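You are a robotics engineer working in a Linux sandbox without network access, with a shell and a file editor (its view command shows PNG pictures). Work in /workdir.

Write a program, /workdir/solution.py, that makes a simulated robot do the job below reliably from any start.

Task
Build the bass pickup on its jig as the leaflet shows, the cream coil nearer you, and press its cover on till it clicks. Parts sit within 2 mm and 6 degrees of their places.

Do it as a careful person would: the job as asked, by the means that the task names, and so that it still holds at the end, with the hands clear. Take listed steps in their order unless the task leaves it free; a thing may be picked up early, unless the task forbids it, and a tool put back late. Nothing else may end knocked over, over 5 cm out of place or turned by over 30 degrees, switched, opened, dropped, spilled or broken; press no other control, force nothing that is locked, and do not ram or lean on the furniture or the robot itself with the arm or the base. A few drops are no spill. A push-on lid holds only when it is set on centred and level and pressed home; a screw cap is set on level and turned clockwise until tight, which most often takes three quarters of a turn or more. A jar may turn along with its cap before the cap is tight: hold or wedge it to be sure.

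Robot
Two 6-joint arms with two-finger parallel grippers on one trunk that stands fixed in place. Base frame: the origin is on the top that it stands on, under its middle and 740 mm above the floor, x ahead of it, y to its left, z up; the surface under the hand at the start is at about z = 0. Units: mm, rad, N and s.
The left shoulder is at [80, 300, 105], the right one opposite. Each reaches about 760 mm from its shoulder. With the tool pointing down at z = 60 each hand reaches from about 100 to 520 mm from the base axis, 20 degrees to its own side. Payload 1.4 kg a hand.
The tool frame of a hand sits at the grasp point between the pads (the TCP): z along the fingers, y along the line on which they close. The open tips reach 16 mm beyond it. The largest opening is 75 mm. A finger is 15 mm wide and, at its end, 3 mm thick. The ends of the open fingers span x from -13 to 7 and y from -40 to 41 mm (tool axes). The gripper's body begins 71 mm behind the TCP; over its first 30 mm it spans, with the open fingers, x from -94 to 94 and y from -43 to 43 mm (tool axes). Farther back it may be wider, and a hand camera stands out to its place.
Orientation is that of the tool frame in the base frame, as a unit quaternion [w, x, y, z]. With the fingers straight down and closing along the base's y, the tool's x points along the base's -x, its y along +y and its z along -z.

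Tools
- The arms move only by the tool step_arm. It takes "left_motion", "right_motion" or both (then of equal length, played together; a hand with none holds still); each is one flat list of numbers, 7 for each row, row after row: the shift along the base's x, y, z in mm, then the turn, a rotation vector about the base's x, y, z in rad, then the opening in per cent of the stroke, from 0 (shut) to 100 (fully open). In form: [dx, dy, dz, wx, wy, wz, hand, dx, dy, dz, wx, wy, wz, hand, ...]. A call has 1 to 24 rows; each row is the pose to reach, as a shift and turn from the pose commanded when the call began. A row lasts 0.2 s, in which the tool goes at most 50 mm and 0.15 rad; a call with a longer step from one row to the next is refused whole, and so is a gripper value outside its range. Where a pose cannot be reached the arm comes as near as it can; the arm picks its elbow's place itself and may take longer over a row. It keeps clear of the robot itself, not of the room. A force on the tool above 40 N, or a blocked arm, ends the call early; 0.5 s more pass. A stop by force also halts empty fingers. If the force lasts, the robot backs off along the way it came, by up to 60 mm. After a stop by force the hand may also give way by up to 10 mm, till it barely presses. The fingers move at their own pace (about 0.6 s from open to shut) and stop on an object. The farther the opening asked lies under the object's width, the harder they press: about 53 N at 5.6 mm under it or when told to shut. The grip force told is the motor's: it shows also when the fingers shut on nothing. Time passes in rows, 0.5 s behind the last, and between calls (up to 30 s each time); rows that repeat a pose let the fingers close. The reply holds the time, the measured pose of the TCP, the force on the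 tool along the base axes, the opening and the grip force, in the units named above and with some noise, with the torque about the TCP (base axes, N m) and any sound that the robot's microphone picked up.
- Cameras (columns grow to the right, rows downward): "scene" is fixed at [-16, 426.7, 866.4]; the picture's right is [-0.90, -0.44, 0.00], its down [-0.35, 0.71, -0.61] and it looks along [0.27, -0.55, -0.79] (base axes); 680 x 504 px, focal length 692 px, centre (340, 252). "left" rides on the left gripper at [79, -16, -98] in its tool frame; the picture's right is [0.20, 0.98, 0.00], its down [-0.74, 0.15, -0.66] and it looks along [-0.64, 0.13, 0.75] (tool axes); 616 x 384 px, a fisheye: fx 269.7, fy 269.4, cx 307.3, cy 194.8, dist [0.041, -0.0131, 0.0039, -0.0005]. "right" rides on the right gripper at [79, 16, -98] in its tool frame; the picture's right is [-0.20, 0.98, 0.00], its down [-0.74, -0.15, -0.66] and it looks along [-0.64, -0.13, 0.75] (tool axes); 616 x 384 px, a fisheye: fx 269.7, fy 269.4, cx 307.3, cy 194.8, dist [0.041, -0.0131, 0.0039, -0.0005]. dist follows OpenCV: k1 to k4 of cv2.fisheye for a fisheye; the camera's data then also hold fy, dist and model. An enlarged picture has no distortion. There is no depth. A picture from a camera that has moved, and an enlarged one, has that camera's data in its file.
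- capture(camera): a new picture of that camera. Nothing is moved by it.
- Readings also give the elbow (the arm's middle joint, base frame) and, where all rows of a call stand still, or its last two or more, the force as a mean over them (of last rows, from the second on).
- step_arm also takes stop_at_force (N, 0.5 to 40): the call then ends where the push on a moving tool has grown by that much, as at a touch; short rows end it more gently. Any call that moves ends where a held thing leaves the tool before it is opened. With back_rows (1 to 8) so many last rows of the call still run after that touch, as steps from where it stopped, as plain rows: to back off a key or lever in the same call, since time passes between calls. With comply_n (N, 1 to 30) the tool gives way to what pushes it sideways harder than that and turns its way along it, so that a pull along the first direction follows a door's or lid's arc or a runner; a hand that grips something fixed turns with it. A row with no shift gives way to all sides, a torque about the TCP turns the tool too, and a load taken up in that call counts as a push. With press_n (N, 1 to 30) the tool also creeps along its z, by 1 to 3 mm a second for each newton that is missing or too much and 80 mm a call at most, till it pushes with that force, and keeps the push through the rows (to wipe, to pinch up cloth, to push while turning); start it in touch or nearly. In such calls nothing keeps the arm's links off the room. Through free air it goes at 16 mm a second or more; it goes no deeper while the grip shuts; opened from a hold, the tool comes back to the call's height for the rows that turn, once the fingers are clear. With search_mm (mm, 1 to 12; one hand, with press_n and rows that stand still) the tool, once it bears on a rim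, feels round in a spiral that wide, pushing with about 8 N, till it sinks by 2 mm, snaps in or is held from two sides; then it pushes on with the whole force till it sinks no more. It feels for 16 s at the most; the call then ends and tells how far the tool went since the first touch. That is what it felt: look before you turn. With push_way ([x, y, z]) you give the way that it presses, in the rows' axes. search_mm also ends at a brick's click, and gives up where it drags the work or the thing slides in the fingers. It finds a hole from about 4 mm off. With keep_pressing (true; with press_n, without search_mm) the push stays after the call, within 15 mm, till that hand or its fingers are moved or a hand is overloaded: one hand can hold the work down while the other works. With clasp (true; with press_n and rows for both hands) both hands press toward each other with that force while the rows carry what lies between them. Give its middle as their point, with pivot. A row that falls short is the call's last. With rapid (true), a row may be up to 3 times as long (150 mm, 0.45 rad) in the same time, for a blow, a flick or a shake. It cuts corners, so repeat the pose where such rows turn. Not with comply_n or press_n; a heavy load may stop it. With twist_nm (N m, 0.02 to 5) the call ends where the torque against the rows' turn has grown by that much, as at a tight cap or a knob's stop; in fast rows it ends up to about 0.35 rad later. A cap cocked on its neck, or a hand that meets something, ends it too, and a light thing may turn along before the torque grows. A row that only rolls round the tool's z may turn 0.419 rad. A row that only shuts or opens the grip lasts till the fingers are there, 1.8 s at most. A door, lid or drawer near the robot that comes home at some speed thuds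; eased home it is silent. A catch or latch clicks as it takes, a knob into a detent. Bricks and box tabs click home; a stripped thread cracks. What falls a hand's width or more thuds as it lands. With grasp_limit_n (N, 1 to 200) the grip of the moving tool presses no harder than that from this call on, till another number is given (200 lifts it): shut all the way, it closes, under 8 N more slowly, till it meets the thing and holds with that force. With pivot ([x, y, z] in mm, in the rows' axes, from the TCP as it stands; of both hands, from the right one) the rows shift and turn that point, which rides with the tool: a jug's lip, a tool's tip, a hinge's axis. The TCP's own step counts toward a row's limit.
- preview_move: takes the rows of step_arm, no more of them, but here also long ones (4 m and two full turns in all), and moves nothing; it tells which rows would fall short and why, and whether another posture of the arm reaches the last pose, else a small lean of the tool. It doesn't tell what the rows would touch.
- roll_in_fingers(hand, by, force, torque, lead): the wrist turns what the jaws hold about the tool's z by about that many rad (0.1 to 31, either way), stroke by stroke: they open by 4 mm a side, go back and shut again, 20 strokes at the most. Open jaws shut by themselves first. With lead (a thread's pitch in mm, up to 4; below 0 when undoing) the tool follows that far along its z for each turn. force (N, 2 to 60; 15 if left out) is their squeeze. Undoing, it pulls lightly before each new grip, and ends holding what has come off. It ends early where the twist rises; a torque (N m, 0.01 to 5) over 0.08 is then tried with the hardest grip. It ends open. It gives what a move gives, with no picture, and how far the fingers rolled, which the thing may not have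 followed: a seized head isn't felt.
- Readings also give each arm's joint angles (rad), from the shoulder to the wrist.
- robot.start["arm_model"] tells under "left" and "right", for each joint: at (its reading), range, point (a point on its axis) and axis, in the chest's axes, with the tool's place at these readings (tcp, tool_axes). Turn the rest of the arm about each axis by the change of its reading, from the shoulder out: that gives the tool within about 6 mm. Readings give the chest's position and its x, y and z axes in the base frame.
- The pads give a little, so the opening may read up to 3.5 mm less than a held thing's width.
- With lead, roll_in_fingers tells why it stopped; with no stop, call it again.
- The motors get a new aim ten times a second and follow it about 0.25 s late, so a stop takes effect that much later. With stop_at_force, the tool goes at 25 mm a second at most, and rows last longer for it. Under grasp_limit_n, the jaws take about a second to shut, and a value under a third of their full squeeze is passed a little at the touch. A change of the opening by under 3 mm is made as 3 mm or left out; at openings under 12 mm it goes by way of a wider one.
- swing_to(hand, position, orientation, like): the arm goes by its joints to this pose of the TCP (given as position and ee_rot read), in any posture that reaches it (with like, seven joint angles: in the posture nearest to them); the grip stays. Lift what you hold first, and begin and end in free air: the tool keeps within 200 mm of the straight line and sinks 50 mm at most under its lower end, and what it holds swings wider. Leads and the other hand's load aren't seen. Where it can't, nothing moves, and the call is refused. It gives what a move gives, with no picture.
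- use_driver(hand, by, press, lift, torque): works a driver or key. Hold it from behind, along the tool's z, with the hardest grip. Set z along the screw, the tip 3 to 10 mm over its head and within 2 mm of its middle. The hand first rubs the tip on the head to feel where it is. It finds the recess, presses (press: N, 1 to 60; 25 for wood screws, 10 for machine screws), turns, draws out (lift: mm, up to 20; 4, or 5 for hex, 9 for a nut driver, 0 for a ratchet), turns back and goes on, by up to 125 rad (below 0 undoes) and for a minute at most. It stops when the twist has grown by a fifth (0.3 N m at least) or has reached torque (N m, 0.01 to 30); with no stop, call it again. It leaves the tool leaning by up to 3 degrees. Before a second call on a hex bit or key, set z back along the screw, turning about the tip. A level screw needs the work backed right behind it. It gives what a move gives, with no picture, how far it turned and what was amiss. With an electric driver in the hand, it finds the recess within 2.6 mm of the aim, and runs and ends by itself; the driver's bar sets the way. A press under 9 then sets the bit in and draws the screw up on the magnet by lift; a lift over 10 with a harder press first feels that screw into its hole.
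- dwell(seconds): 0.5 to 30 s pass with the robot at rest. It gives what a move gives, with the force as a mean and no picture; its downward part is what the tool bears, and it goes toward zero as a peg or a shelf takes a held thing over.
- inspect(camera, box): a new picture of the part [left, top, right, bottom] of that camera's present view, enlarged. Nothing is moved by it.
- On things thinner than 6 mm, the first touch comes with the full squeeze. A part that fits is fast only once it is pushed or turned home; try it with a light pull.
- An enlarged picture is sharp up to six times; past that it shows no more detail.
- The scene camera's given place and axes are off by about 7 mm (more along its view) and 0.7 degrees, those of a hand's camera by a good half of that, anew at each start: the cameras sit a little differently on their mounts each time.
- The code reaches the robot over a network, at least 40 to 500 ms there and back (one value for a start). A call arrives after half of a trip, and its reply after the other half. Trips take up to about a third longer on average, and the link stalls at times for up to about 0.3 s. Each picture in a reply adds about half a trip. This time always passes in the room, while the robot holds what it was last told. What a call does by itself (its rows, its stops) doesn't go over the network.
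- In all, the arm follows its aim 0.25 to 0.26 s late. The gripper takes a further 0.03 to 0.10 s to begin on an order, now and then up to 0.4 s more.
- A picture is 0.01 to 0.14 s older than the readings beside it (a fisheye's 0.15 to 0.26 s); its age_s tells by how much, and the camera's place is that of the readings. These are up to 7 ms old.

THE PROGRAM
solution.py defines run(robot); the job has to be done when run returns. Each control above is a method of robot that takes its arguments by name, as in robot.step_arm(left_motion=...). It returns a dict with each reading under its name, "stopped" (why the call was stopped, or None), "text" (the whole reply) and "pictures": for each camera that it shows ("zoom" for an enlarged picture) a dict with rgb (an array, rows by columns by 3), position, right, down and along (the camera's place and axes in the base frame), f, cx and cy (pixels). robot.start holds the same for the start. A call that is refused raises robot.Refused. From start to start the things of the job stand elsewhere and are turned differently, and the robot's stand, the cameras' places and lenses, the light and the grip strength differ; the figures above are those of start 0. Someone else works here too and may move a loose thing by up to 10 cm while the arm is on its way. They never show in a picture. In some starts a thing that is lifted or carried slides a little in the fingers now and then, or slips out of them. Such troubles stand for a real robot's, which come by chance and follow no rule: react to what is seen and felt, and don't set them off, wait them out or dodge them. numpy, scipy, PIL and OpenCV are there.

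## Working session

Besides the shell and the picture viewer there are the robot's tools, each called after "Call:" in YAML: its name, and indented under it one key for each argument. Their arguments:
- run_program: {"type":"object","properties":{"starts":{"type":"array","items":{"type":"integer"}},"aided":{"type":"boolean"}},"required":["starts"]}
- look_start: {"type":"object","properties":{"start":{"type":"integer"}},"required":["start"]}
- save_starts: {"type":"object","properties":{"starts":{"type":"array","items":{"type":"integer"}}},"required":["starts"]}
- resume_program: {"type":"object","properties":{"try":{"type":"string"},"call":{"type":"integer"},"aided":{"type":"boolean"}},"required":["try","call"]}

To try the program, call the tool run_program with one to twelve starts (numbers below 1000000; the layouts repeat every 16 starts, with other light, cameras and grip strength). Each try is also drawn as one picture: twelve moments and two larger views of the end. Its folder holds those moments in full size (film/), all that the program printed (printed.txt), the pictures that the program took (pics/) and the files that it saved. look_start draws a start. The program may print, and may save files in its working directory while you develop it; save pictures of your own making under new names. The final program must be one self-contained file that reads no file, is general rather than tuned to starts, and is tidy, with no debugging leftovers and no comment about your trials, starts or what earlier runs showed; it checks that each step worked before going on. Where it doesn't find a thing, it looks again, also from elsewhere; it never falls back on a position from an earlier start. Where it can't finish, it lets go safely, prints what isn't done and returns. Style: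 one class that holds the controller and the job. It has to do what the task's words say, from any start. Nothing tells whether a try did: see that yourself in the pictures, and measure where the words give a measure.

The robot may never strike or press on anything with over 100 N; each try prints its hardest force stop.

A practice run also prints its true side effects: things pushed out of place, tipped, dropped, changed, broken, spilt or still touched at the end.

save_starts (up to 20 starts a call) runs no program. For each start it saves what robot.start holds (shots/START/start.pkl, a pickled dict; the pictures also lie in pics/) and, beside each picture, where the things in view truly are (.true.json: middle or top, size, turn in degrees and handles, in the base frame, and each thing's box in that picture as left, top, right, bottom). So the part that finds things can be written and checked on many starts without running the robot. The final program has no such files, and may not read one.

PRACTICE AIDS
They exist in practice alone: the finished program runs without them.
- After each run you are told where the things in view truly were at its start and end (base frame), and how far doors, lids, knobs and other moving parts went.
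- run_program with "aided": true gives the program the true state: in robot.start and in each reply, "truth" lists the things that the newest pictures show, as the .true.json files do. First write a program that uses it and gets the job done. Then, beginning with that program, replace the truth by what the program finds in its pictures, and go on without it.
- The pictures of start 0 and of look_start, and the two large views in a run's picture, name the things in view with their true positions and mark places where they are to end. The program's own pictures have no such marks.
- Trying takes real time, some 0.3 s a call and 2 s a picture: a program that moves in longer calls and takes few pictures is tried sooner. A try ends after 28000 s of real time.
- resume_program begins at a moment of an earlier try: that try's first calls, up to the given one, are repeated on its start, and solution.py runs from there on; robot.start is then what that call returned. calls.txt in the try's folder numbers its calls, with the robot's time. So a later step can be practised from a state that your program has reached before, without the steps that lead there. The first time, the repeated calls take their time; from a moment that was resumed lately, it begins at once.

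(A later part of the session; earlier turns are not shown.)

```bash
cd /workdir && cat dev/src/a_head.py dev/src/b_model.py dev/src/c_vision.py
```

```text
"""Builds the bass pickup on its jig with the right arm, guided by the hand camera.

Lengths are in mm and poses are 4 x 4 matrices. A part's frame lies in the middle of its
underside with x along it. The hand frame has the tool's axes and lies at the fingers' end.
"""
from functools import lru_cache
from itertools import product
from types import SimpleNamespace as Record

import cv2
import numpy as np
from scipy import fft
from scipy.optimize import least_squares
from scipy.spatial import ConvexHull
from scipy.spatial.transform import Rotation

cv2.setNumThreads(1)
norm = np.linalg.norm


# ---------------------------------------------------------------------------- geometry

def expm(vector):
    return cv2.Rodrigues(np.asarray(vector, float))[0]


def logm(R):
    sine = np.array([R[2, 1] - R[1, 2], R[0, 2] - R[2, 0], R[1, 0] - R[0, 1]]) / 2
    angle = np.arctan2(norm(sine), (np.trace(R) - 1) / 2)
    if angle > 3.1:
        return cv2.Rodrigues(np.ascontiguousarray(R))[0].ravel()
    return sine / np.sinc(angle / np.pi)


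def frame(R=np.eye(3), p=(0, 0, 0)):
    M = np.eye(4)
    M[:3, :3], M[:3, 3] = R, p
    return M


def shift(x=0.0, y=0.0, z=0.0):
    return frame(p=(x, y, z))


def turn(yaw=0.0, pitch=0.0, roll=0.0):
    """A rotation about z, the new y and the new x, in degrees."""
    a = np.radians([yaw, pitch, roll])
    return frame(expm([0, 0, a[0]]) @ expm([0, a[1], 0]) @ expm([a[2], 0, 0]))


def inv(M):
    return frame(M[:3, :3].T, -M[:3, :3].T @ M[:3, 3])


def apply(M, points):
    return np.asarray(points, float) @ M[:3, :3].T + M[:3, 3]


def nudge(M, d):
    """M moved by a shift and a rotation vector in its own axes."""
    return M @ frame(expm(d[3:]), d[:3])


def offset(A, B):
    """The nudge that takes A to B."""
    D = inv(A) @ B
    return np.r_[D[:3, 3], logm(D[:3, :3])]


def squared(axes):
    """The rotation nearest to three rounded axes."""
    U, _, V = np.linalg.svd(np.array(axes, float).T)
    return U @ V


def heading(M):
    return np.degrees(np.arctan2(M[1, 0], M[0, 0]))


def lean(M):
    return np.degrees(np.arccos(np.clip(M[2, 2], -1, 1)))


def spread(xy, z, tilt, yaw):
    """Standard deviations of a pose from mm and degrees."""
    return np.r_[xy, xy, z, np.radians([tilt, tilt, yaw])]


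def corners(x, y, low, high):
    return np.array(list(product((-x, x), (-y, y), (low, high))), float)


# ------------------------------------------------------------------------- edge models
# A row holds a point, the edge's direction, the normal of the wall at it, and its kind:
# a TOP edge shows from everywhere above, a FOOT edge only where its wall faces the camera.

TOP, FOOT = 0, 1
POLE_PLACES = (-28.5, -9.5, 9.5, 28.5)
ROW = 11.5
SHEET = 2.1
JIG = 18


def outline(points, normals, z, kind):
    zero = np.zeros(len(points))
    return np.c_[points, zero + z, -normals[:, 1], normals[:, 0], zero, normals, zero, zero + kind]


def ring(x, y, radius, z, count, kind=TOP):
    a = (np.arange(count) + 0.5) * 2 * np.pi / count
    normals = np.c_[np.cos(a), np.sin(a)]
    return outline(normals * radius + [x, y], normals, z, kind)


def line(a, b, z, count, kind=TOP):
    along = np.subtract(b, a)
    points = a + np.outer((np.arange(count) + 0.5) / count, along)
    return outline(points, np.tile([along[1], -along[0]], (count, 1)) / norm(along), z, kind)


def rounded(x, y, radius, z, counts, kind=TOP):
    """A rectangle with round corners; counts are for a long side, a short side and a corner."""
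    arcs = ring(0, 0, radius, z, 4 * counts[2], kind) if counts[2] else np.zeros((0, 10))
    arcs[:, :2] += np.sign(arcs[:, :2]) * [x - radius, y - radius]
    rows = [arcs]
    for s in (1, -1):
        rows.append(line((s * (radius - x), -s * y), (s * (x - radius), -s * y), z, counts[0], kind))
        if counts[1]:
            rows.append(line((s * x, s * (radius - y)), (s * x, s * (y - radius)), z, counts[1], kind))
    return np.vstack(rows)


def strut(a, b, count):
    """An edge of any direction."""
    along = np.subtract(b, a)
    points = a + np.outer(np.linspace(0.1, 0.9, count), along)
    return np.c_[points, np.tile(along / norm(along), (count, 1)), np.zeros((count, 4))]


def carried(M, edges):
    R = M[:3, :3].T
    return np.c_[apply(M, edges[:, :3]), edges[:, 3:6] @ R, edges[:, 6:9] @ R, edges[:, 9]]


def jig_edges():
    screws = [ring(x, y, 3.97, JIG + 0.9, 16) for x in (-66, 66) for y in (-36, 36)]
    return np.vstack([rounded(74.75, 44.75, 4, JIG, (36, 22, 0))] + screws)


def plate_edges():
    rows = [rounded(49, 27.1, 3, SHEET, (30, 0, 2)), rounded(62, 7, 4, SHEET, (1, 0, 3))[:12]]
    for s in (1, -1):
        for a, b, count in (((49, -24), (49, -7.5), 6), ((49, 7.5), (49, 24), 6), ((49.5, -7), (58, -7), 4),
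                            ((58, 7), (49.5, 7), 4), ((62, -3), (62, 3), 3)):
            rows.append(line(s * np.array(a), s * np.array(b), SHEET, count))
    top = np.vstack(rows)
    foot = top.copy()
    foot[:, 2], foot[:, 9] = 0, FOOT
    return np.vstack([top, foot, ring(-56, 0, 2.4, SHEET, 14), ring(56, 0, 2.4, SHEET, 14)])


def coil_edges():
    rims = [rounded(44.15, 11.05, 11.05, z, (24, 0, 6), kind) for z, kind in ((13, TOP), (11.5, FOOT), (0, FOOT))]
    return np.vstack(rims + [ring(x, 0, 4.95, 13, 20) for x in POLE_PLACES]
                     + [ring(x, 0, 1.7, 13, 12) for x in (-39.15, 39.15)])


def cover_edges():
    rims = [rounded(48, 26, 4, z, (30, 16, 3), kind) for z, kind in ((22, TOP), (0, FOOT))]
    return np.vstack(rims + [ring(x, y, 5.62, 22, 16) for x in POLE_PLACES for y in (-ROW, ROW)])


def bar_edges(half_width):
    ends = round(half_width) + 2
    return np.vstack([rounded(34, half_width, 0.4, z, (24, ends, 0), kind) for z, kind in ((6, TOP), (0, FOOT))])


def pole_edges(eye):
    """A pole as it shows from this point of its own frame. Its mirroring shaft counts for little."""
    bearing = np.arctan2(eye[1], eye[0])
    half = np.arccos(min(4.75 / max(norm(eye[:2]), 1e-6), 1))
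    sides = [4.75 * np.array([np.cos(a), np.sin(a)]) for a in (bearing - half, bearing + half)]
    faint, clear = [strut(np.r_[side, 0], np.r_[side, 24], 12) for side in sides], []
    for face, rim, in_view in ((24, 23.05, eye[2] > 24), (0, 0.95, eye[2] < 0)):
        near = ring(0, 0, 4.75, rim, 24)
        (clear if in_view else faint).append(near[near[:, 6:8] @ eye[:2] > 0])
        if in_view:
            clear.append(ring(0, 0, 3.85, face, 24))
    faint = np.vstack(faint)
    faint[:, 6:9], faint[:, 9] = eye / norm(eye), FOOT
    return np.vstack([faint] + clear)


def finger_edges(gap):
    """The fingers' edges that the hand camera sees, in the hand frame."""
    inner, outer, knee, root, rear, heel, back = np.array([
        (5.43, -0.03, -1.96), (5.67, 2.77, -0.84), (5.93, 7.65, -29.06), (6.3, 26.72, -75.12),
        (-5.18, 0.08, -1.64), (-17.75, 0.09, -15.49), (-34.17, 1.2, -33.59)])
    fingers = []
    for side, least_gap in ((-1, 10), (1, 70)):
        rows = [strut(outer, knee, 16), strut(knee, knee + 0.75 * (root - knee), 14),
                strut(0.8 * inner + 0.2 * outer, 0.2 * inner + 0.8 * outer, 2)]
        if gap > least_gap:
            rows += [strut(inner, rear, 6), strut(rear, heel, 8), strut(heel, back, 12)]
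        rows = np.vstack(rows)
        rows[:, 1] += gap / 2
        rows[:, [1, 4]] *= side
        fingers.append(rows)
    return np.vstack(fingers)


# ------------------------------------------------------------------------------ solids
# A block is an upright box with rounded sides: its middle, its half sizes and the radius.

def block(x, y, top, radius=0.0, at=(0, 0)):
    return [*at, top / 2, x, y, top / 2, radius]


BARS = ("magnet", "spacer")


def new_thing(kind, pose):
    return Record(kind=kind, pose=pose, built=False, rating=0, grasp=None)


def distances(thing, points):
    """How far each point lies outside a thing; negative inside."""
    blocks = np.array(KINDS[thing.kind].blocks)
    over = np.abs(apply(inv(thing.pose), points)[..., None, :] - blocks[:, :3]) - blocks[:, 3:6]
    flat = over[..., :2] + blocks[:, 6:]
    flat = norm(np.maximum(flat, 0), axis=-1) + np.minimum(flat.max(-1), 0) - blocks[:, 6]
    return np.maximum(flat, over[..., 2]).min(-1)


def hidden_by(thing, eye, points):
    """Which points a thing hides from the eye, or nearly so."""
    rays = (eye - points) / norm(eye - points, axis=1, keepdims=True)
    samples = points[:, None] + rays[:, None] * np.arange(2, 80, 2.5)[:, None]
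    return (distances(thing, samples + [0, 0, 0.6]) < 0.6).any(1)


# The height, the span in x and the thickness of a finger, from its end upward.
FINGER = np.array([(0, -5.5, 5.8, 2.8), (-29, -30, 6, 7.7), (-56, -60, 6.3, 19), (-70, -97, 7, 27), (-82, -97, 8, 28)])


def hand_bodies(gap):
    """Convex pieces of the hand that may show in its camera."""
    bodies = [np.array(list(product((-92, 9), (-45, 45), (-75, -100))), float)]
    for side in (-1, 1):
        cuts = [[(x, side * (gap / 2 + y), z) for x in (rear, front) for y in (0, thick)]
                for z, rear, front, thick in FINGER]
        bodies += [np.array(a + b) for a, b in zip(cuts, cuts[1:])]
    return bodies


@lru_cache
def hand_cloud(gap):
    """Points on the fingers, the gripper's body, the camera and the wrist."""
    points = []
    for z in np.r_[0:-12:-3, -12:-45:-6, -45:-71:-12.5]:
        rear, front, thick = (np.interp(-z, -FINGER[:, 0], FINGER[:, k]) for k in (1, 2, 3))
        xs = np.linspace(rear, front, int((front - rear) / (4 - z / 8)) + 2)
        points += [(x, side * (gap / 2 + y), z) for x in xs for y in (0, thick) for side in (-1, 1)]
    points += product(np.linspace(-97, 8, 6), np.linspace(-44, 44, 5), (-78, -117))
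    points += product((70, 86, 102), (0, 16, 32), (-101, -133))
    points += product((-80, -44, -8), (-36, 36), (-170, -230))
    return np.array(points)


# ------------------------------------------------------------------------------- parts
# top: the level of its upper face. grip: the level that the fingers' end goes down to.
# lead: how far above its seat it meets what guides it. drop: from how high it may be let go.
# leeway: how far off its middle it may be taken. level: where its top is looked for.
# tint: bounds of its brightness, green to red, blue to green and purple to green, against the jig's wood.

DARK = ((0.12, 1.1, 1.22, 0.98), (0.95, 1.5, 1.75, 2))


def patch(xs, ys, z):
    return np.array(list(product(xs, ys, [z])), float)


def bar(half_width, count, tint):
    return Record(edges=bar_edges(half_width), blocks=[block(34, half_width, 6)], count=count, width=2 * half_width,
                  top=6, grip=1.8, lead=2, drop=0.4, caught=0.8, proud=1, leeway=12, squeeze=35, level=21, tint=tint,
                  face=patch(range(-28, 29, 4), [0], 6))


def coil(grip, tint):
    return Record(edges=coil_edges(), blocks=[block(44.1, 11, 13, 11)], count=1, width=22,
                  top=13, grip=grip, lead=6, drop=4.2, caught=4.9, proud=1.2, leeway=12, squeeze=35, level=13, tint=tint,
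                  face=patch(range(-36, 37, 6), (-8, 8), 13))


KINDS = {
    "plate": Record(edges=plate_edges(), count=1, width=54,
                    blocks=[block(49, 27, SHEET, 3), block(62, 7, SHEET, 4)]
                    + [block(1.5, 1.5, SHEET + 12, 1.5, at) for at in product((-39.2, 39.2), (-ROW, ROW))],
                    top=SHEET, grip=-0.5, lead=6, drop=2.5, caught=3, proud=1.2, leeway=8, squeeze=45, level=8,
                    tint=((0.35, 0.88, 0.3, 0), (2.5, 1.35, 1, 2)), face=patch(range(-40, 41, 8), range(-20, 21, 8), SHEET)),
    "cover": Record(edges=cover_edges(), blocks=[block(48, 26, 22, 4)], count=1, width=52,
                    top=22, grip=9, lead=21, drop=6, caught=8, leeway=12, squeeze=25, level=22, tint=DARK,
                    face=patch(range(-40, 41, 8), (-21, 0, 21), 22)),
    "black coil": coil(5, DARK),
    "cream coil": coil(10, ((0.9, 1.08, 1.02, 0), (2.3, 1.42, 1.6, 2))),
    "magnet": bar(6, 1, DARK),
    "spacer": bar(2.5, 2, ((0.7, 1.05, 0.95, 0), (2, 1.35, 1.27, 2))),
    "pole": Record(blocks=[block(4.75, 4.75, 24, 4.75)], count=8, width=9.5,
                   top=24, grip=16, lead=19, drop=13, caught=15, proud=1.5, leeway=1, squeeze=30),
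    "jig": Record(edges=jig_edges(), face=patch(range(-70, 71, 5), (-42, -38, 38, 42), JIG),
                  blocks=[block(75, 45, JIG, 4)] + [block(2, 2, JIG + 6, 2, (x, 0)) for x in (-56, 56)]),
    "mat": Record(edges=rounded(190, 62, 2, 8, (60, 24, 0)),
                  blocks=[block(190, 62, 8), block(62, 39, 15, 0, (128, 15))]
                  + [block(4, 21, 15, 0, (x, 34)) for x in (-148, -88)]),
    "bench": Record(blocks=[block(2000, 2000, 50)]),
    "trunk": Record(blocks=[block(55, 55, 45, 55), block(45, 45, 110, 30), block(30, 30, 900, 30)]),
    "shoulder": Record(blocks=[block(45, 45, 130, 30), block(36, 98, 6)]),
}

# The leaflet's steps: a part, what it goes on and its place there. The jig's y points away from the robot.
STEPS = [("plate", "jig", shift(z=JIG)), ("magnet", "plate", shift(z=SHEET)),
         *[("spacer", "plate", shift(0, y, SHEET)) for y in (19.5, -19.5)],
         ("black coil", "plate", shift(0, ROW, SHEET + 6)), ("cream coil", "plate", shift(0, -ROW, SHEET + 6)),
         *[("pole", coil, shift(x, 0, -6)) for coil in ("black coil", "cream coil") for x in POLE_PLACES],
         ("cover", "plate", shift(z=SHEET))]


# ------------------------------------------------------------------------------ vision

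def make_view(picture):
    """A picture made ready for measuring; its camera is where the robot reads it."""
    camera = frame(squared([picture["right"], picture["down"], picture["along"]]), picture["position"])
    return Record(rgb=cv2.GaussianBlur(picture["rgb"].astype(np.float32), (0, 0), 0.6), f=picture["f"],
                  centre=np.array([picture["cx"], picture["cy"]]) - 0.5, camera=camera,
                  mask=np.zeros(picture["rgb"].shape[:2], np.uint8))


def project(view, points):
    """Pixels of points that are given in the camera's frame."""
    return view.f * points[..., :2] / np.maximum(points[..., 2:], 1) + view.centre


def pixels(view, points):
    return project(view, apply(inv(view.camera), points))


def on_plane(view, pixel, z):
    ray = np.r_[(pixel - view.centre) / view.f, 1] @ view.camera[:3, :3].T
    return view.camera[:3, 3] + ray * (z - view.camera[2, 3]) / min(ray[2], -0.05)


def masked(view, bodies, margin=3):
    """The view's mask with the outlines of these convex bodies added."""
    mask = view.mask.copy()
    for body in bodies:
        hull = cv2.convexHull(np.rint(np.clip(pixels(view, body), -3000, 3000)).astype(np.int32))
        cv2.fillConvexPoly(mask, hull, 1)
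        cv2.polylines(mask, [hull], True, 1, 2 * margin)
    return mask


def in_sight(mask, u):
    size = np.array(mask.shape[::-1])
    cell = np.clip(np.rint(u), 0, size - 1).astype(int)
    return ((u > 3) & (u < size - 4)).all(-1) & (mask[cell[..., 1], cell[..., 0]] == 0)


def visible_edges(view, pose, edges, mask):
    """The model's points that the camera sees: rows, camera coordinates, pixels, image normals."""
    seen = inv(view.camera) @ pose
    X = apply(seen, edges[:, :3])
    u = project(view, X)
    along = project(view, X + 0.05 * edges[:, 3:6] @ seen[:3, :3].T) - u
    along /= norm(along, axis=1, keepdims=True) + 1e-12
    eye = inv(seen)[:3, 3] - edges[:, :3]
    facing = (eye * edges[:, 6:9]).sum(1) / norm(eye, axis=1)
    ok = in_sight(mask, u) & ((edges[:, 9] == TOP) | (facing > 0.15))
    return edges[ok], X[ok], u[ok], np.c_[along[:, 1], -along[:, 0]][ok]


def nearest_edges(view, u, normals, reach):
    """How far along its normal each pixel lies from the likeliest edge, and a weight for it."""
    steps = np.arange(-np.ceil(2.5 * reach + 2), np.ceil(2.5 * reach + 2) + 0.01, 0.5)
    along = np.c_[-normals[:, 1], normals[:, 0]]
    profile = 0
    for side in (-1.5, 0, 1.5):
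        xy = (u[:, None] + side * along[:, None] + steps[None, :, None] * normals[:, None]).astype(np.float32)
        profile = profile + cv2.remap(view.rgb, xy[..., 0], xy[..., 1], cv2.INTER_CUBIC,
                                      borderMode=cv2.BORDER_REPLICATE) / 3
    slope = norm(profile[:, 2:] - profile[:, :-2], axis=2)
    contrast = slope[:, 1:-1] * 8 / np.sqrt(np.maximum(profile[:, 2:-2].mean(2), 0) + 6)
    peak = (slope[:, 1:-1] >= slope[:, :-2]) & (slope[:, 1:-1] > slope[:, 2:]) & (contrast > 2)
    steps = steps[2:-2]
    score = peak * np.sqrt(np.minimum(contrast, 25)) * np.exp(-0.5 * (steps / (1.3 * reach)) ** 2)
    best, rows = score.argmax(1), np.arange(len(u))
    a, b, c = (slope[rows, best + k] for k in range(3))
    gap = steps[best] + 0.25 * np.clip((a - c) / np.minimum(a - 2 * b + c, -1e-6), -1, 1)
    return gap, peak[rows, best] * contrast[rows, best] / (contrast[rows, best] + 4)


def fit_edges(view, pose, edges, sigma, mask=None, reach=4, mean=None):
    """Moves a model onto the picture's edges, held near `mean` by the deviations `sigma`.

    The result tells the pose, the share of the visible model that lies on edges, the number of
    visible points, and the information that the picture gave about the pose.
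    """
    mask = view.mask if mask is None else mask
    mean = pose if mean is None else mean
    prior = np.diag(1 / sigma ** 2)
    for scale in [s for s in (12, 9, 6, 4, 3, 2, 1.5, 1, 1, 0.8) if s <= reach]:
        model, X, u, normals = visible_edges(view, pose, edges, mask)
        if len(u) < 8:
            return Record(pose=pose, share=0.0, count=0, information=prior * 0)
        gap, weight = nearest_edges(view, u, normals, scale)
        pull = np.c_[normals, -(normals * X[:, :2]).sum(1) / X[:, 2]] * view.f / X[:, 2:]
        pull = pull @ view.camera[:3, :3].T @ pose[:3, :3]
        J = np.c_[pull, np.cross(model[:, :3], pull)]
        home, step = offset(pose, mean), np.zeros(6)
        for _ in range(4):
            w = weight / (1 + ((gap - J @ step) / (0.6 * scale)) ** 2) ** 2 / scale ** 2
            information = (J.T * w) @ J
            step = np.linalg.solve(information + prior, (J.T * w) @ gap + prior @ home)
        pose = nudge(pose, step)
    share = np.average((weight > 0) & (np.abs(gap - J @ step) < 1), weights=1 - 0.75 * model[:, 9])
    return Record(pose=pose, share=share, count=len(u), information=information)


def directions(rgb, blur):
    """Edge directions as complex numbers of twice the normal's angle; strong edges reach 1."""
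    tone = np.sqrt(rgb + 6) * 16
    detail = cv2.GaussianBlur(tone, (0, 0), 0.7) - 0.9 * cv2.GaussianBlur(tone, (0, 0), 2.5)
    slope = (cv2.Sobel(detail, -1, 1, 0) + 1j * cv2.Sobel(detail, -1, 0, 1)) / 8
    field = (slope ** 2).sum(2)
    field /= np.abs(field) + 4
    return cv2.GaussianBlur(field.real.copy(), (0, 0), blur) + 1j * cv2.GaussianBlur(field.imag.copy(), (0, 0), blur)


def slide_onto(view, pose, edges, mask, radius, scales=(1,)):
    """The pose, moved across the line of sight by up to `radius` pixels, that best meets edges."""
    field = directions(view.rgb, 1.5) * (mask == 0)
    grid = np.arange(-radius, radius + 1, 2)
    moves = np.array(list(product(grid, grid)))
    eye, options = view.camera[:3, 3], []
    for scale in scales:
        near = frame(pose[:3, :3], eye + (pose[:3, 3] - eye) / scale)
        _, _, u, normals = visible_edges(view, near, edges, mask)
        if len(u) < 8:
            continue
        cells = np.clip(np.rint(u).astype(int) + moves[:, None], 0, np.array(mask.shape[::-1]) - 1)
        score = (field[cells[..., 1], cells[..., 0]] @ (normals[:, 0] - 1j * normals[:, 1]) ** 2).real / len(u)
        depth = apply(inv(view.camera), near[:3, 3])[2]
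        options.append((score.max(), shift(*view.camera[:3, :2] @ moves[score.argmax()] * depth / view.f) @ near))
    return max(options, key=lambda option: option[0])[1] if options else pose


def fit_around(view, pose, edges, sigma, reach):
    """Fits a model where it is expected and, if that leaves doubt, a little way around."""
    fit = fit_edges(view, pose, edges, sigma, reach=reach)
    if fit.share < 0.8:
        other = fit_edges(view, slide_onto(view, pose, edges, view.mask, 30), edges, sigma, reach=3)
        fit = other if other.share > fit.share + 0.05 else fit
    return fit


def plan_view(view, z, size=480):
    """The view as a map of the level z at 1 mm a pixel: its corner, its tones, where it is valid."""
    ahead = on_plane(view, view.centre - [0, 0.2 * view.f], z)
    corner = np.r_[ahead[:2] - size / 2, z]
    grid = np.stack(np.meshgrid(np.arange(size), np.arange(size), [0]), -1)[:, :, 0] + corner
    u = pixels(view, grid).astype(np.float32)
    density = view.f / norm(ahead - view.camera[:3, 3])
    rgb = cv2.GaussianBlur(view.rgb, (0, 0), 0.4 * density) if density > 1.6 else view.rgb
    plan = cv2.remap(rgb, u[..., 0], u[..., 1], cv2.INTER_LINEAR, borderMode=cv2.BORDER_REPLICATE)
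    return corner, plan, in_sight(view.mask, u)


def match_outline(view, edges, z, count, scales, likely=lambda rgb: 1):
    """The best level poses, with their scores, of a part whose top edges lie near the level z.

    `likely` tells from the colours where its middle can be.
    """
    top = edges[edges[:, 9] == TOP]
    corner, plan, valid = plan_view(view, z)
    spectrum = fft.fft2(directions(plan, 1.6) * valid)
    best, choice = np.zeros(valid.shape), np.zeros(valid.shape, int)
    trials = list(product(range(0, 180, 5), scales))
    for k, (yaw, scale) in enumerate(trials):
        spin = np.exp(1j * np.radians(yaw))
        points = (top[:, 0] + 1j * top[:, 1]) * spin * scale
        stencil = np.zeros(valid.shape, np.complex64)
        np.add.at(stencil, (np.rint(points.imag).astype(int), np.rint(points.real).astype(int)),
                  ((top[:, 6] + 1j * top[:, 7]) * spin) ** 2 / len(top))
        score = fft.ifft2(spectrum * fft.fft2(stencil).conj()).real
        choice[score > best] = k
        best = np.maximum(best, score)
    best *= likely(plan)
    found, eye = [], view.camera[:3, 3]
    for _ in range(count):
        row, column = np.unravel_index(best.argmax(), best.shape)
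        yaw, scale = trials[choice[row, column]]
        middle = eye + (corner + [column, row, 0] - eye) / scale
        found.append((best[row, column], shift(*middle) @ turn(yaw) @ shift(z=-np.median(top[:, 2]))))
        cv2.circle(best, (int(column), int(row)), 14, 0, -1)
    return found


def weight_of(information, floor):
    """A matrix that whitens a pose's misfit, which is never trusted beyond the deviations `floor`."""
    variance = np.linalg.inv(information + np.eye(6) * 1e-3) + np.diag(floor ** 2)
    return np.linalg.cholesky(np.linalg.inv(variance)).T


def colour_at(view, points):
    """The middle colour of the points that are in sight."""
    u = pixels(view, points)
    cells = np.rint(u[in_sight(view.mask, u)]).astype(int)
    return np.median(view.rgb[cells[:, 1], cells[:, 0]], axis=0) + 1 if len(cells) else np.full(3, np.nan)


def overhead(views, grid, feature):
    """A feature of the colours at a grid of points, from the views that look down on them most steeply."""
    total, weight = np.zeros(grid.shape[:2]), np.full(grid.shape[:2], 1e-3)
    for view in views:
        X = apply(inv(view.camera), grid)
        u = project(view, X).astype(np.float32)
        seen = cv2.GaussianBlur(cv2.erode(in_sight(view.mask, u).astype(np.float32), np.ones((9, 9))), (0, 0), 2)
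        w = seen * ((view.camera[2, 3] - grid[..., 2]) / norm(X, axis=2)) ** 5
        total += w * cv2.remap(feature(view.rgb), u[..., 0], u[..., 1], cv2.INTER_LINEAR)
        weight += w
    return (total / weight).astype(np.float32), np.minimum(10 * weight, 1)


def stands_out(image, yaw, half):
    """How much brighter than all its sides a pole's end, or a stripe of this half length, is at each pixel."""
    x, y = np.meshgrid(np.arange(-22, 23), np.arange(-22, 23))
    along, across = x * np.cos(yaw) + y * np.sin(yaw), y * np.cos(yaw) - x * np.sin(yaw)
    beyond = np.abs(along) - half
    gap = np.hypot(np.maximum(beyond, 0), across)

    def mean(region):
        return cv2.filter2D(image, -1, (region / region.sum()).astype(np.float32))

    ends = beyond > np.abs(across)
    sides = (ends & (along > 0), ends & (along < 0), ~ends & (across >= 0), ~ends & (across <= 0))
    around = np.array([mean(side & (gap > 6.5) & (gap < 9.5)) for side in sides])
    inside = np.minimum(mean((gap < 3.2) & (along >= 0)), mean((gap < 3.2) & (along <= 0)))
    return inside - (around.max(0) + around.mean(0)) / 2
```

```bash
cd /workdir && cat dev/src/d_arm.py dev/src/e_see.py
```

```text
# ---------------------------------------------------------------------------- the robot

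DOWN = np.diag([-1.0, 1, -1, 1])
TIP = shift(z=16)
JOINTS = [0, 1, 3, 4, 5, 6]
WIDE, CLOSE, FINGERS = [130, 0, 486, 300], [170, 45, 446, 300], [180, 80, 436, 330]
CRUISE = 56
GIVE = 0.055

# A fading shake of the joints that frees them from their friction and play.
SHAKE = np.outer([1, -0.8, 0.6, -0.45, 0.3, -0.2, 0.1, 0], [6, -6, 6, -10, 10, 12]) / 1000

# Radius and bearing from the shoulder, yaw and outward tilt of the tool, and its height.
SURVEY = ((290, -20, -75, 10, 170), (410, 0, 0, 10, 135), (425, 22, -45, 12, 125), (440, 42, -75, 10, 135),
          (370, 40, -75, 10, 170), (370, 62, -75, 0, 120), (400, 60, 75, 10, 150), (210, 30, 0, 0, 150),
          (170, 50, 45, 0, 135), (170, 85, -75, 10, 150), (210, -10, 0, 0, 150))


class PickupBuilder:
    """Moves the right arm, keeps a map of the bench and builds the pickup."""

    class Setback(Exception):
        """A step went wrong in a way that may allow another attempt."""

    def __init__(self, robot):
        self.robot = robot
        self.reading = robot.start
        model = robot.start["arm_model"]["right"]
        chest = np.array(robot.start["chest position"])
        self.zero, self.limits = np.array(model["at"])[JOINTS], np.array(model["range"])[JOINTS]
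        self.pivots = np.array(model["point"])[JOINTS] + chest
        self.axes = np.array([axis / norm(axis) for axis in np.array(model["axis"])[JOINTS]])
        self.rest = frame(squared(model["tool_axes"]), model["tcp"] + chest) @ TIP
        self.shoulder = shift(*self.pivots[0, :2])
        self.errors = np.zeros(6)
        self.opening = 75.0
        self.held = None
        self.jig = None
        self.views = []
        self.wood = None
        self.tried = []
        self.clicked = False
        self.borders = None
        self.things = [new_thing("bench", shift(z=-50)), new_thing("trunk", np.eye(4)),
                       new_thing("shoulder", self.shoulder)]
        self.ground = [self.shoulder[:2, 3]]
        self.take_in(robot.start)
        self.mount = inv(self.hand) @ make_view(robot.start["pictures"]["right"]).camera

    # ------------------------------------------------------------------ kinematics

    def chain(self, q):
        """The hand's pose, and the points and directions of the joints' axes."""
        M, pivots, axes = np.eye(4), [], []
        for pivot, axis, angle in zip(self.pivots, self.axes, q - self.zero):
            pivots.append(apply(M, pivot))
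            axes.append(M[:3, :3] @ axis)
            R = expm(axis * angle)
            M = M @ frame(R, pivot - R @ pivot)
        return M @ self.rest, np.array(pivots), np.array(axes)

    def pose_at(self, q):
        return self.chain(q)[0]

    def solve(self, pose, q=None):
        """The joints that bring the hand to a pose, or nearest to it."""
        if q is None:
            out = pose[:2, 3] - self.shoulder[:2, 3]
            bearing = np.arctan2(out[1], out[0])
            yaw = (np.arctan2(-pose[0, 1], pose[1, 1]) - bearing + np.pi) % (2 * np.pi) - np.pi
            q = self.zero + np.r_[bearing * self.axes[0, 2], 0, 0, 0, 0, yaw * self.axes[5, 2]]
        for _ in range(25):
            M, pivots, axes = self.chain(q)
            miss = np.r_[pose[:3, 3] - M[:3, 3], 200 * logm(pose[:3, :3] @ M[:3, :3].T)]
            if np.abs(miss).max() < 0.002:
                break
            J = np.vstack([np.cross(axes, M[:3, 3] - pivots).T, 200 * axes.T])
            step = np.linalg.solve(J.T @ J + np.eye(6), J.T @ miss)
            q = q + step * min(1, 0.4 / np.abs(step).max())
        return q

    def within_reach(self, pose, margin=0.05):
        q = self.solve(pose)
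        M, pivots, _ = self.chain(q)
        slack = norm(np.diff(pivots[1:4], axis=0), axis=1).sum() - norm(pivots[3] - pivots[1])
        room = np.ptp(self.limits, axis=1) / 2 - np.abs(q - self.errors - self.limits.mean(1))
        return norm(offset(M, pose)) < 0.01 and slack > 160 * margin and room.min() > margin and room[5] > 0.12

    # ---------------------------------------------------------------------- motion

    def take_in(self, reply):
        """Works out from a reply where the joints and the hand are."""
        self.reading = reply
        w, *xyz = reply["right_ee_rot"]
        read = frame(Rotation.from_quat([*xyz, w]).as_matrix(), reply["right_position"]) @ TIP
        self.q = self.solve(read, np.array(reply["right_joint angles"])[JOINTS])
        self.hand = self.pose_at(self.q + self.errors)
        self.gap = reply["right_opening"]
        if self.held:
            self.held.pose = self.hand @ self.held.grasp

    def play(self, poses, **options):
        """Runs through poses as the arm reads them; tells whether nothing stopped it."""
        start = self.pose_at(self.q) @ inv(TIP)
        poses = [pose @ inv(TIP) for pose in poses]
        for k in range(0, len(poses), 24):
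            rows = [np.r_[pose[:3, 3] - start[:3, 3], logm(pose[:3, :3] @ start[:3, :3].T), self.opening / 0.75]
                    for pose in poses[k:k + 24]]
            self.take_in(self.robot.step_arm(right_motion=np.concatenate(rows).tolist(), **options))
            self.clicked |= any(sound in self.reading["text"] for sound in ("snap", "click"))
            self.odd(options)  #D
            if self.reading["stopped"] or "out of reach" in self.reading["text"]:
                return False
            start = poses[min(k + 24, len(poses)) - 1]
        return True

    def as_read(self, pose):
        return self.solve(pose) - self.errors

    def glide(self, pose, pace=25, shake=False, **options):
        """Moves the hand along a straight line, `pace` mm to a row."""
        q = self.as_read(pose)
        start = self.pose_at(self.q)
        way = offset(start, self.pose_at(q))
        count = int(max(norm(way[:3]) / pace, norm(way[3:]) / 0.1)) + 1
        poses = [nudge(start, way * k / count) for k in range(1, count + 1)]
        if shake:
            poses += [self.pose_at(q + row) for row in SHAKE]
        return self.play(poses + poses[-1:], **options)

    def bear_down(self, force, moves=(np.eye(4),) * 8):
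        """Pushes down while the hand runs through these moves in its own frame."""
        start = self.hand
        self.play([self.pose_at(self.as_read(start @ move)) for move in moves], press_n=force, push_way=[0, 0, -1])

    def touch_down(self, force=3):
        """Lets the hand sink till it bears on something; gives the level at which it just touches."""
        for _ in range(5):
            before = self.hand[2, 3]
            self.bear_down(force)
            if abs(self.hand[2, 3] - before) < 0.3:
                break
        self.note("  touch", _, self.hand[2, 3], self.reading["right_wrist_force"])  #D
        return self.hand[2, 3] + GIVE * self.reading["right_wrist_force"][2]

    def swing(self, *stations):
        """Moves through joint readings, all joints together."""
        poses = []
        for a, b in zip((self.q,) + stations, stations):
            fine = [self.pose_at(q) for q in np.linspace(a, b, 13)]
            ways = [offset(A, B) for A, B in zip(fine, fine[1:])]
            count = int(12 * max(max(norm(way[:3]) / 38, norm(way[3:]) / 0.13) for way in ways)) + 1
            poses += [self.pose_at(q) for q in np.linspace(a, b, count + 1)[1:]]
        return self.play(poses + poses[-1:])

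    def rise(self):
        """Lifts the hand, and what it holds, above everything on the bench."""
        missing = CRUISE - apply(self.hand, self.cloud())[:, 2].min()
        if missing > 4:
            heights = [h for h in np.linspace(missing, 0, 6)[:-1] if self.within_reach(shift(z=h) @ self.hand, 0.015)]
            self.glide(shift(z=max(heights, default=missing / 5)) @ self.hand, 14)

    def travel(self, pose):
        """Goes to a pose in free air by the order of joints that keeps clearest of things."""
        self.rise()
        goal = self.as_read(pose)
        cloud = self.cloud()[::3]
        groups = np.array([0, 1, 1, 1, 1, 2])
        ways = []
        for first in list(product((False, True), repeat=3))[:-1]:
            via = np.where(np.array(first)[groups], goal, self.q)
            path = np.vstack([np.linspace(self.q, via, 8), np.linspace(via, goal, 8)])
            points = np.array([apply(self.pose_at(q + self.errors), cloud) for q in path])
            room = self.clearance(points, self.held).min(1)
            ways.append((np.maximum(15 - room, 0).max() + 4 * any(first), (via, goal) if any(first) else (goal,)))
        if not self.swing(*min(ways, key=lambda way: way[0])[1]):
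            self.check_grip()
            self.swing(goal)
        self.check_grip()
        if norm(self.hand[:3, 3] - pose[:3, 3]) > 35:
            raise self.Setback("the hand did not get where it was sent")

    def set_opening(self, width, **options):
        self.opening = float(np.clip(width, 0, 75))
        self.play([self.pose_at(self.q)] * 2, **options)

    def park_left_arm(self):
        way = np.r_[np.subtract([280, 430, 150], self.reading["left_position"]), 0, 0, 0.5]
        rows = [np.r_[way * k / 6, 100] for k in range(1, 7)]
        self.take_in(self.robot.step_arm(left_motion=np.concatenate(rows).tolist()))

    # --------------------------------------------------------------------- the map

    def cloud(self):
        """Points of the hand and of what it holds."""
        points = hand_cloud(self.gap)
        if self.held:
            x, y, z = KINDS[self.held.kind].blocks[0][3:6]
            points = np.vstack([np.repeat(apply(self.held.grasp, corners(x, y, 0, 2 * z)), 3, axis=0), points])
        return points

    def clearance(self, points, but=None):
        """How far each point lies from the nearest thing other than `but`."""
        return np.min([distances(thing, points) for thing in self.things if thing is not but], axis=0)

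    def parts(self, kind, built=False):
        return [thing for thing in self.things if thing.kind == kind and thing.built == built]

    def forget(self, part):
        self.things = [thing for thing in self.things if thing is not part]

    # ---------------------------------------------------------------------- seeing

    def look(self, box=WIDE):
        view = make_view(self.robot.inspect(camera="right", box=box)["pictures"]["zoom"])
        view.q, view.gap = self.q, self.gap
        self.set_camera(view)
        self.seen(view)  #D
        return view

    def set_camera(self, view):
        """Gives a view its camera's pose, and masks the hand out of it."""
        hand = self.pose_at(view.q + self.errors)
        view.camera, view.mask = hand @ self.mount, np.zeros_like(view.mask)
        view.mask = masked(view, [apply(hand, body) for body in hand_bodies(view.gap)])

    def open_edges(self, view, part):
        """The edges of a part that no other thing hides in a view."""
        eye = view.camera[:3, 3]
        edges = pole_edges(apply(inv(part.pose), eye)) if part.kind == "pole" else KINDS[part.kind].edges
        for thing in self.things:
            if thing is not part and norm(thing.pose[:2, 3] - part.pose[:2, 3]) < 170 and thing.kind != "bench":
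                edges = edges[~hidden_by(thing, eye, apply(part.pose, edges[:, :3]))]
        return edges

    def fit(self, view, part, sigma, reach=4, moved=np.eye(4)):
        fit = fit_edges(view, part.pose @ moved, self.open_edges(view, part), sigma, reach=reach)
        self.fitted(view, part, fit)  #D
        return fit

    def locate(self, part, views, sigma, reach, least=0.5):
        """Refines a part's pose from the views that show `least` of it; tells how well each agrees."""
        fits = []
        for view in views:
            if in_sight(view.mask, pixels(view, apply(part.pose, KINDS[part.kind].edges[:, :3]))).mean() > least:
                fits.append(self.fit(view, part, sigma, reach))
        information, pull = np.diag(0.1 / sigma ** 2), np.zeros(6)
        for fit in fits:
            W = weight_of(4 * fit.information, spread(0.3, 0.3, 0.2, 0.2)) * (fit.share / max(f.share + 1e-6 for f in fits)) ** 4
            information, pull = information + W.T @ W, pull + W.T @ W @ offset(part.pose, fit.pose)
        part.pose = nudge(part.pose, np.linalg.solve(information, pull))
        return [fit.share for fit in fits if fit.count > 20]

    def survey(self, aside=0):
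        """Takes pictures of the whole bench, from places that lie `aside` degrees off the usual ones."""
        self.rise()
        self.set_opening(0)
        self.views = []
        for radius, bearing, yaw, tilt, z in SURVEY:
            self.travel(self.shoulder @ turn(bearing - aside) @ shift(radius - aside, 0, z) @ turn(0, -tilt) @ turn(yaw) @ DOWN)
            self.views.append(self.look())

    def find_jig(self):
        edges, options = KINDS["jig"].edges, []
        for view in self.views:
            for score, pose in match_outline(view, edges, JIG, 1, (0.95, 1.02)):
                fit = fit_edges(view, pose, edges, spread(10, 10, 4, 5), reach=9)
                if fit.share > 0.8 and fit.count > 90:
                    options.append((score * fit.share * fit.count, fit.pose))
        if not options:
            raise self.Setback("the jig was not found")
        pose = max(options, key=lambda option: option[0])[1]
        self.jig = new_thing("jig", shift(*pose[:2, 3]) @ turn(heading(pose) % 180 - 180))

    def see_fingers(self):
        """Where the camera sees the fingers: their pose in its frame and a weight, for each opening."""
        mount, sights = self.mount, []
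        for width in (75, 15, 0):
            self.set_opening(width)
            view = self.look(FINGERS)
            view.camera, view.mask = mount, np.zeros_like(view.mask)
            edges = finger_edges(self.gap if width else -2.22)
            pose = np.eye(4) if sights else slide_onto(view, np.eye(4), edges, view.mask, 60, np.arange(0.88, 1.13, 0.02))
            fit = fit_edges(view, pose, edges, spread(4, 4, 0.4, 0.4), reach=3 if sights else 6)
            self.note("fingers", fit.share)  #D
            mount = inv(fit.pose) @ mount
            sights.append((inv(mount), weight_of(4 * fit.information, spread(0.03, 0.03, 0.05, 0.05))))
        return sights

    def calibrate(self):
        """Finds the joints' errors, the camera's place on the hand and the jig's pose together."""
        views, edges = list(self.views), KINDS["jig"].edges
        jig, mount = self.jig.pose, self.mount
        for out, z, yaw, pitch, roll in ((25, 80, -45, 0, 0), (25, 65, 0, 0, 0), (10, 65, 45, -15, 0),
                                         (15, 65, 90, 0, 0), (15, 65, 130, 0, -10), (-45, 62, 20, 0, 0)):
            pose = shift(*jig[:2, 3], z) @ turn(yaw) @ shift(out) @ turn(0, pitch, roll) @ DOWN
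            if self.within_reach(pose):
                self.travel(pose)
                views.append(self.look())
        fingers = self.see_fingers()

        def model(x):
            return np.r_[0, x[:5]], nudge(mount, x[5:11]), nudge(jig, [*x[11:13], 0, 0, 0, x[13]])

        def misfit(x):
            errors, camera, pose = model(x)
            return np.concatenate([W @ offset(self.pose_at(q + errors) @ camera @ seen, pose) for q, seen, W in sights]
                                  + [W @ offset(camera @ seen, np.eye(4)) for seen, W in fingers]
                                  + [x[:5] / np.radians([0.4, 1, 1.3, 1.3, 3]), x[5:8] / 5, x[8:11] / 0.006])

        x = np.zeros(14)
        for rough in (True, False):
            sights = []
            for view in views:
                pose = self.jig.pose
                if len(visible_edges(view, pose, edges, view.mask)[0]) > 100:
                    pose = slide_onto(view, pose, edges, view.mask, 44, (0.95, 1, 1.05)) if rough else pose
                    fit = fit_edges(view, pose, edges, spread(10, 10, 4, 5), reach=9 if rough else 3)
                    if fit.share > 0.8:
                        sights.append((view.q, inv(view.camera) @ fit.pose,
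                                       weight_of(fit.information, spread(0.6, 0.4, 0.15, 0.15))))
            if len(sights) < 4:
                raise self.Setback("the jig showed in too few pictures to calibrate the arm")
            x = least_squares(misfit, x, x_scale="jac", loss="soft_l1").x
            self.errors, self.mount, self.jig.pose = model(x)
            for view in views:
                self.set_camera(view)
        self.note("cal", len(sights), np.degrees(x[:5]), x[5:8], self.jig.pose[:2, 3], np.std(misfit(x)))  #D
        self.wood = np.nanmedian([colour_at(view, apply(self.jig.pose, KINDS["jig"].face)) for view in views], axis=0)
        self.jig.built = True
        self.things.append(self.jig)
        self.take_in(self.reading)

    def sight_build(self, view):
        """The move that takes the jig and the parts built on it to where a view shows them."""
        hand = shift(*(view.camera @ inv(self.mount))[:3, 3])
        group = [thing for thing in self.things if thing.built and thing.kind != "pole"]
        edges = np.vstack([carried(inv(hand) @ thing.pose, self.open_edges(view, thing)) for thing in group])
        fit = fit_around(view, hand, edges, spread(2, 0.8, 0.3, 0.4), 6)
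        self.fitted(view, None, fit, edges)  #D
        if fit.share < 0.45:
            raise self.Setback("the jig does not show where it was")
        return fit.pose @ inv(hand)

    def sight_held(self, view):
        """Measures anew how the held part lies in the fingers, allowing that it has slid or tipped."""
        part, kind = self.held, KINDS[self.held.kind]
        steady = np.r_[0.4, 0.15, 0.2, np.radians([0.6, 0.3, 0.3])]
        options = [(0, self.fit(view, part, steady, 3))]
        if options[0][1].share < 0.92:
            options += [(0.025 * abs(x), self.fit(view, part, steady * [3, 1, 1, 1, 1, 1], 3, shift(x)))
                        for x in (-3.2, -1.6, 1.6, 3.2)]
        if max(fit.share for _, fit in options) < 0.83:
            slides = product(np.arange(0, min(kind.top - kind.grip, 13), 2), (0, -6, 6))
            moves = [shift(z=kind.grip - z) @ turn(0, pitch) @ shift(z=-kind.grip) for z, pitch in slides]
            options += [(0.2, self.fit(view, part, steady * [3, 1, 6, 1, 6, 1], 4, move)) for move in moves]
        fit = max(options, key=lambda option: option[1].share - option[0])[1]
        self.note("held", fit.share, offset(part.pose, fit.pose) * [1, 1, 1, 57, 57, 57], [max([f.share for h, f in options if a <= h <= b], default=0) for a, b in ((0, 0), (.01, .1), (.11, 1))])  #D
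        if fit.share < 0.4:
            raise self.Setback(f"the {part.kind} does not show in the fingers")
        part.pose, part.grasp = fit.pose, inv(self.hand) @ fit.pose
```

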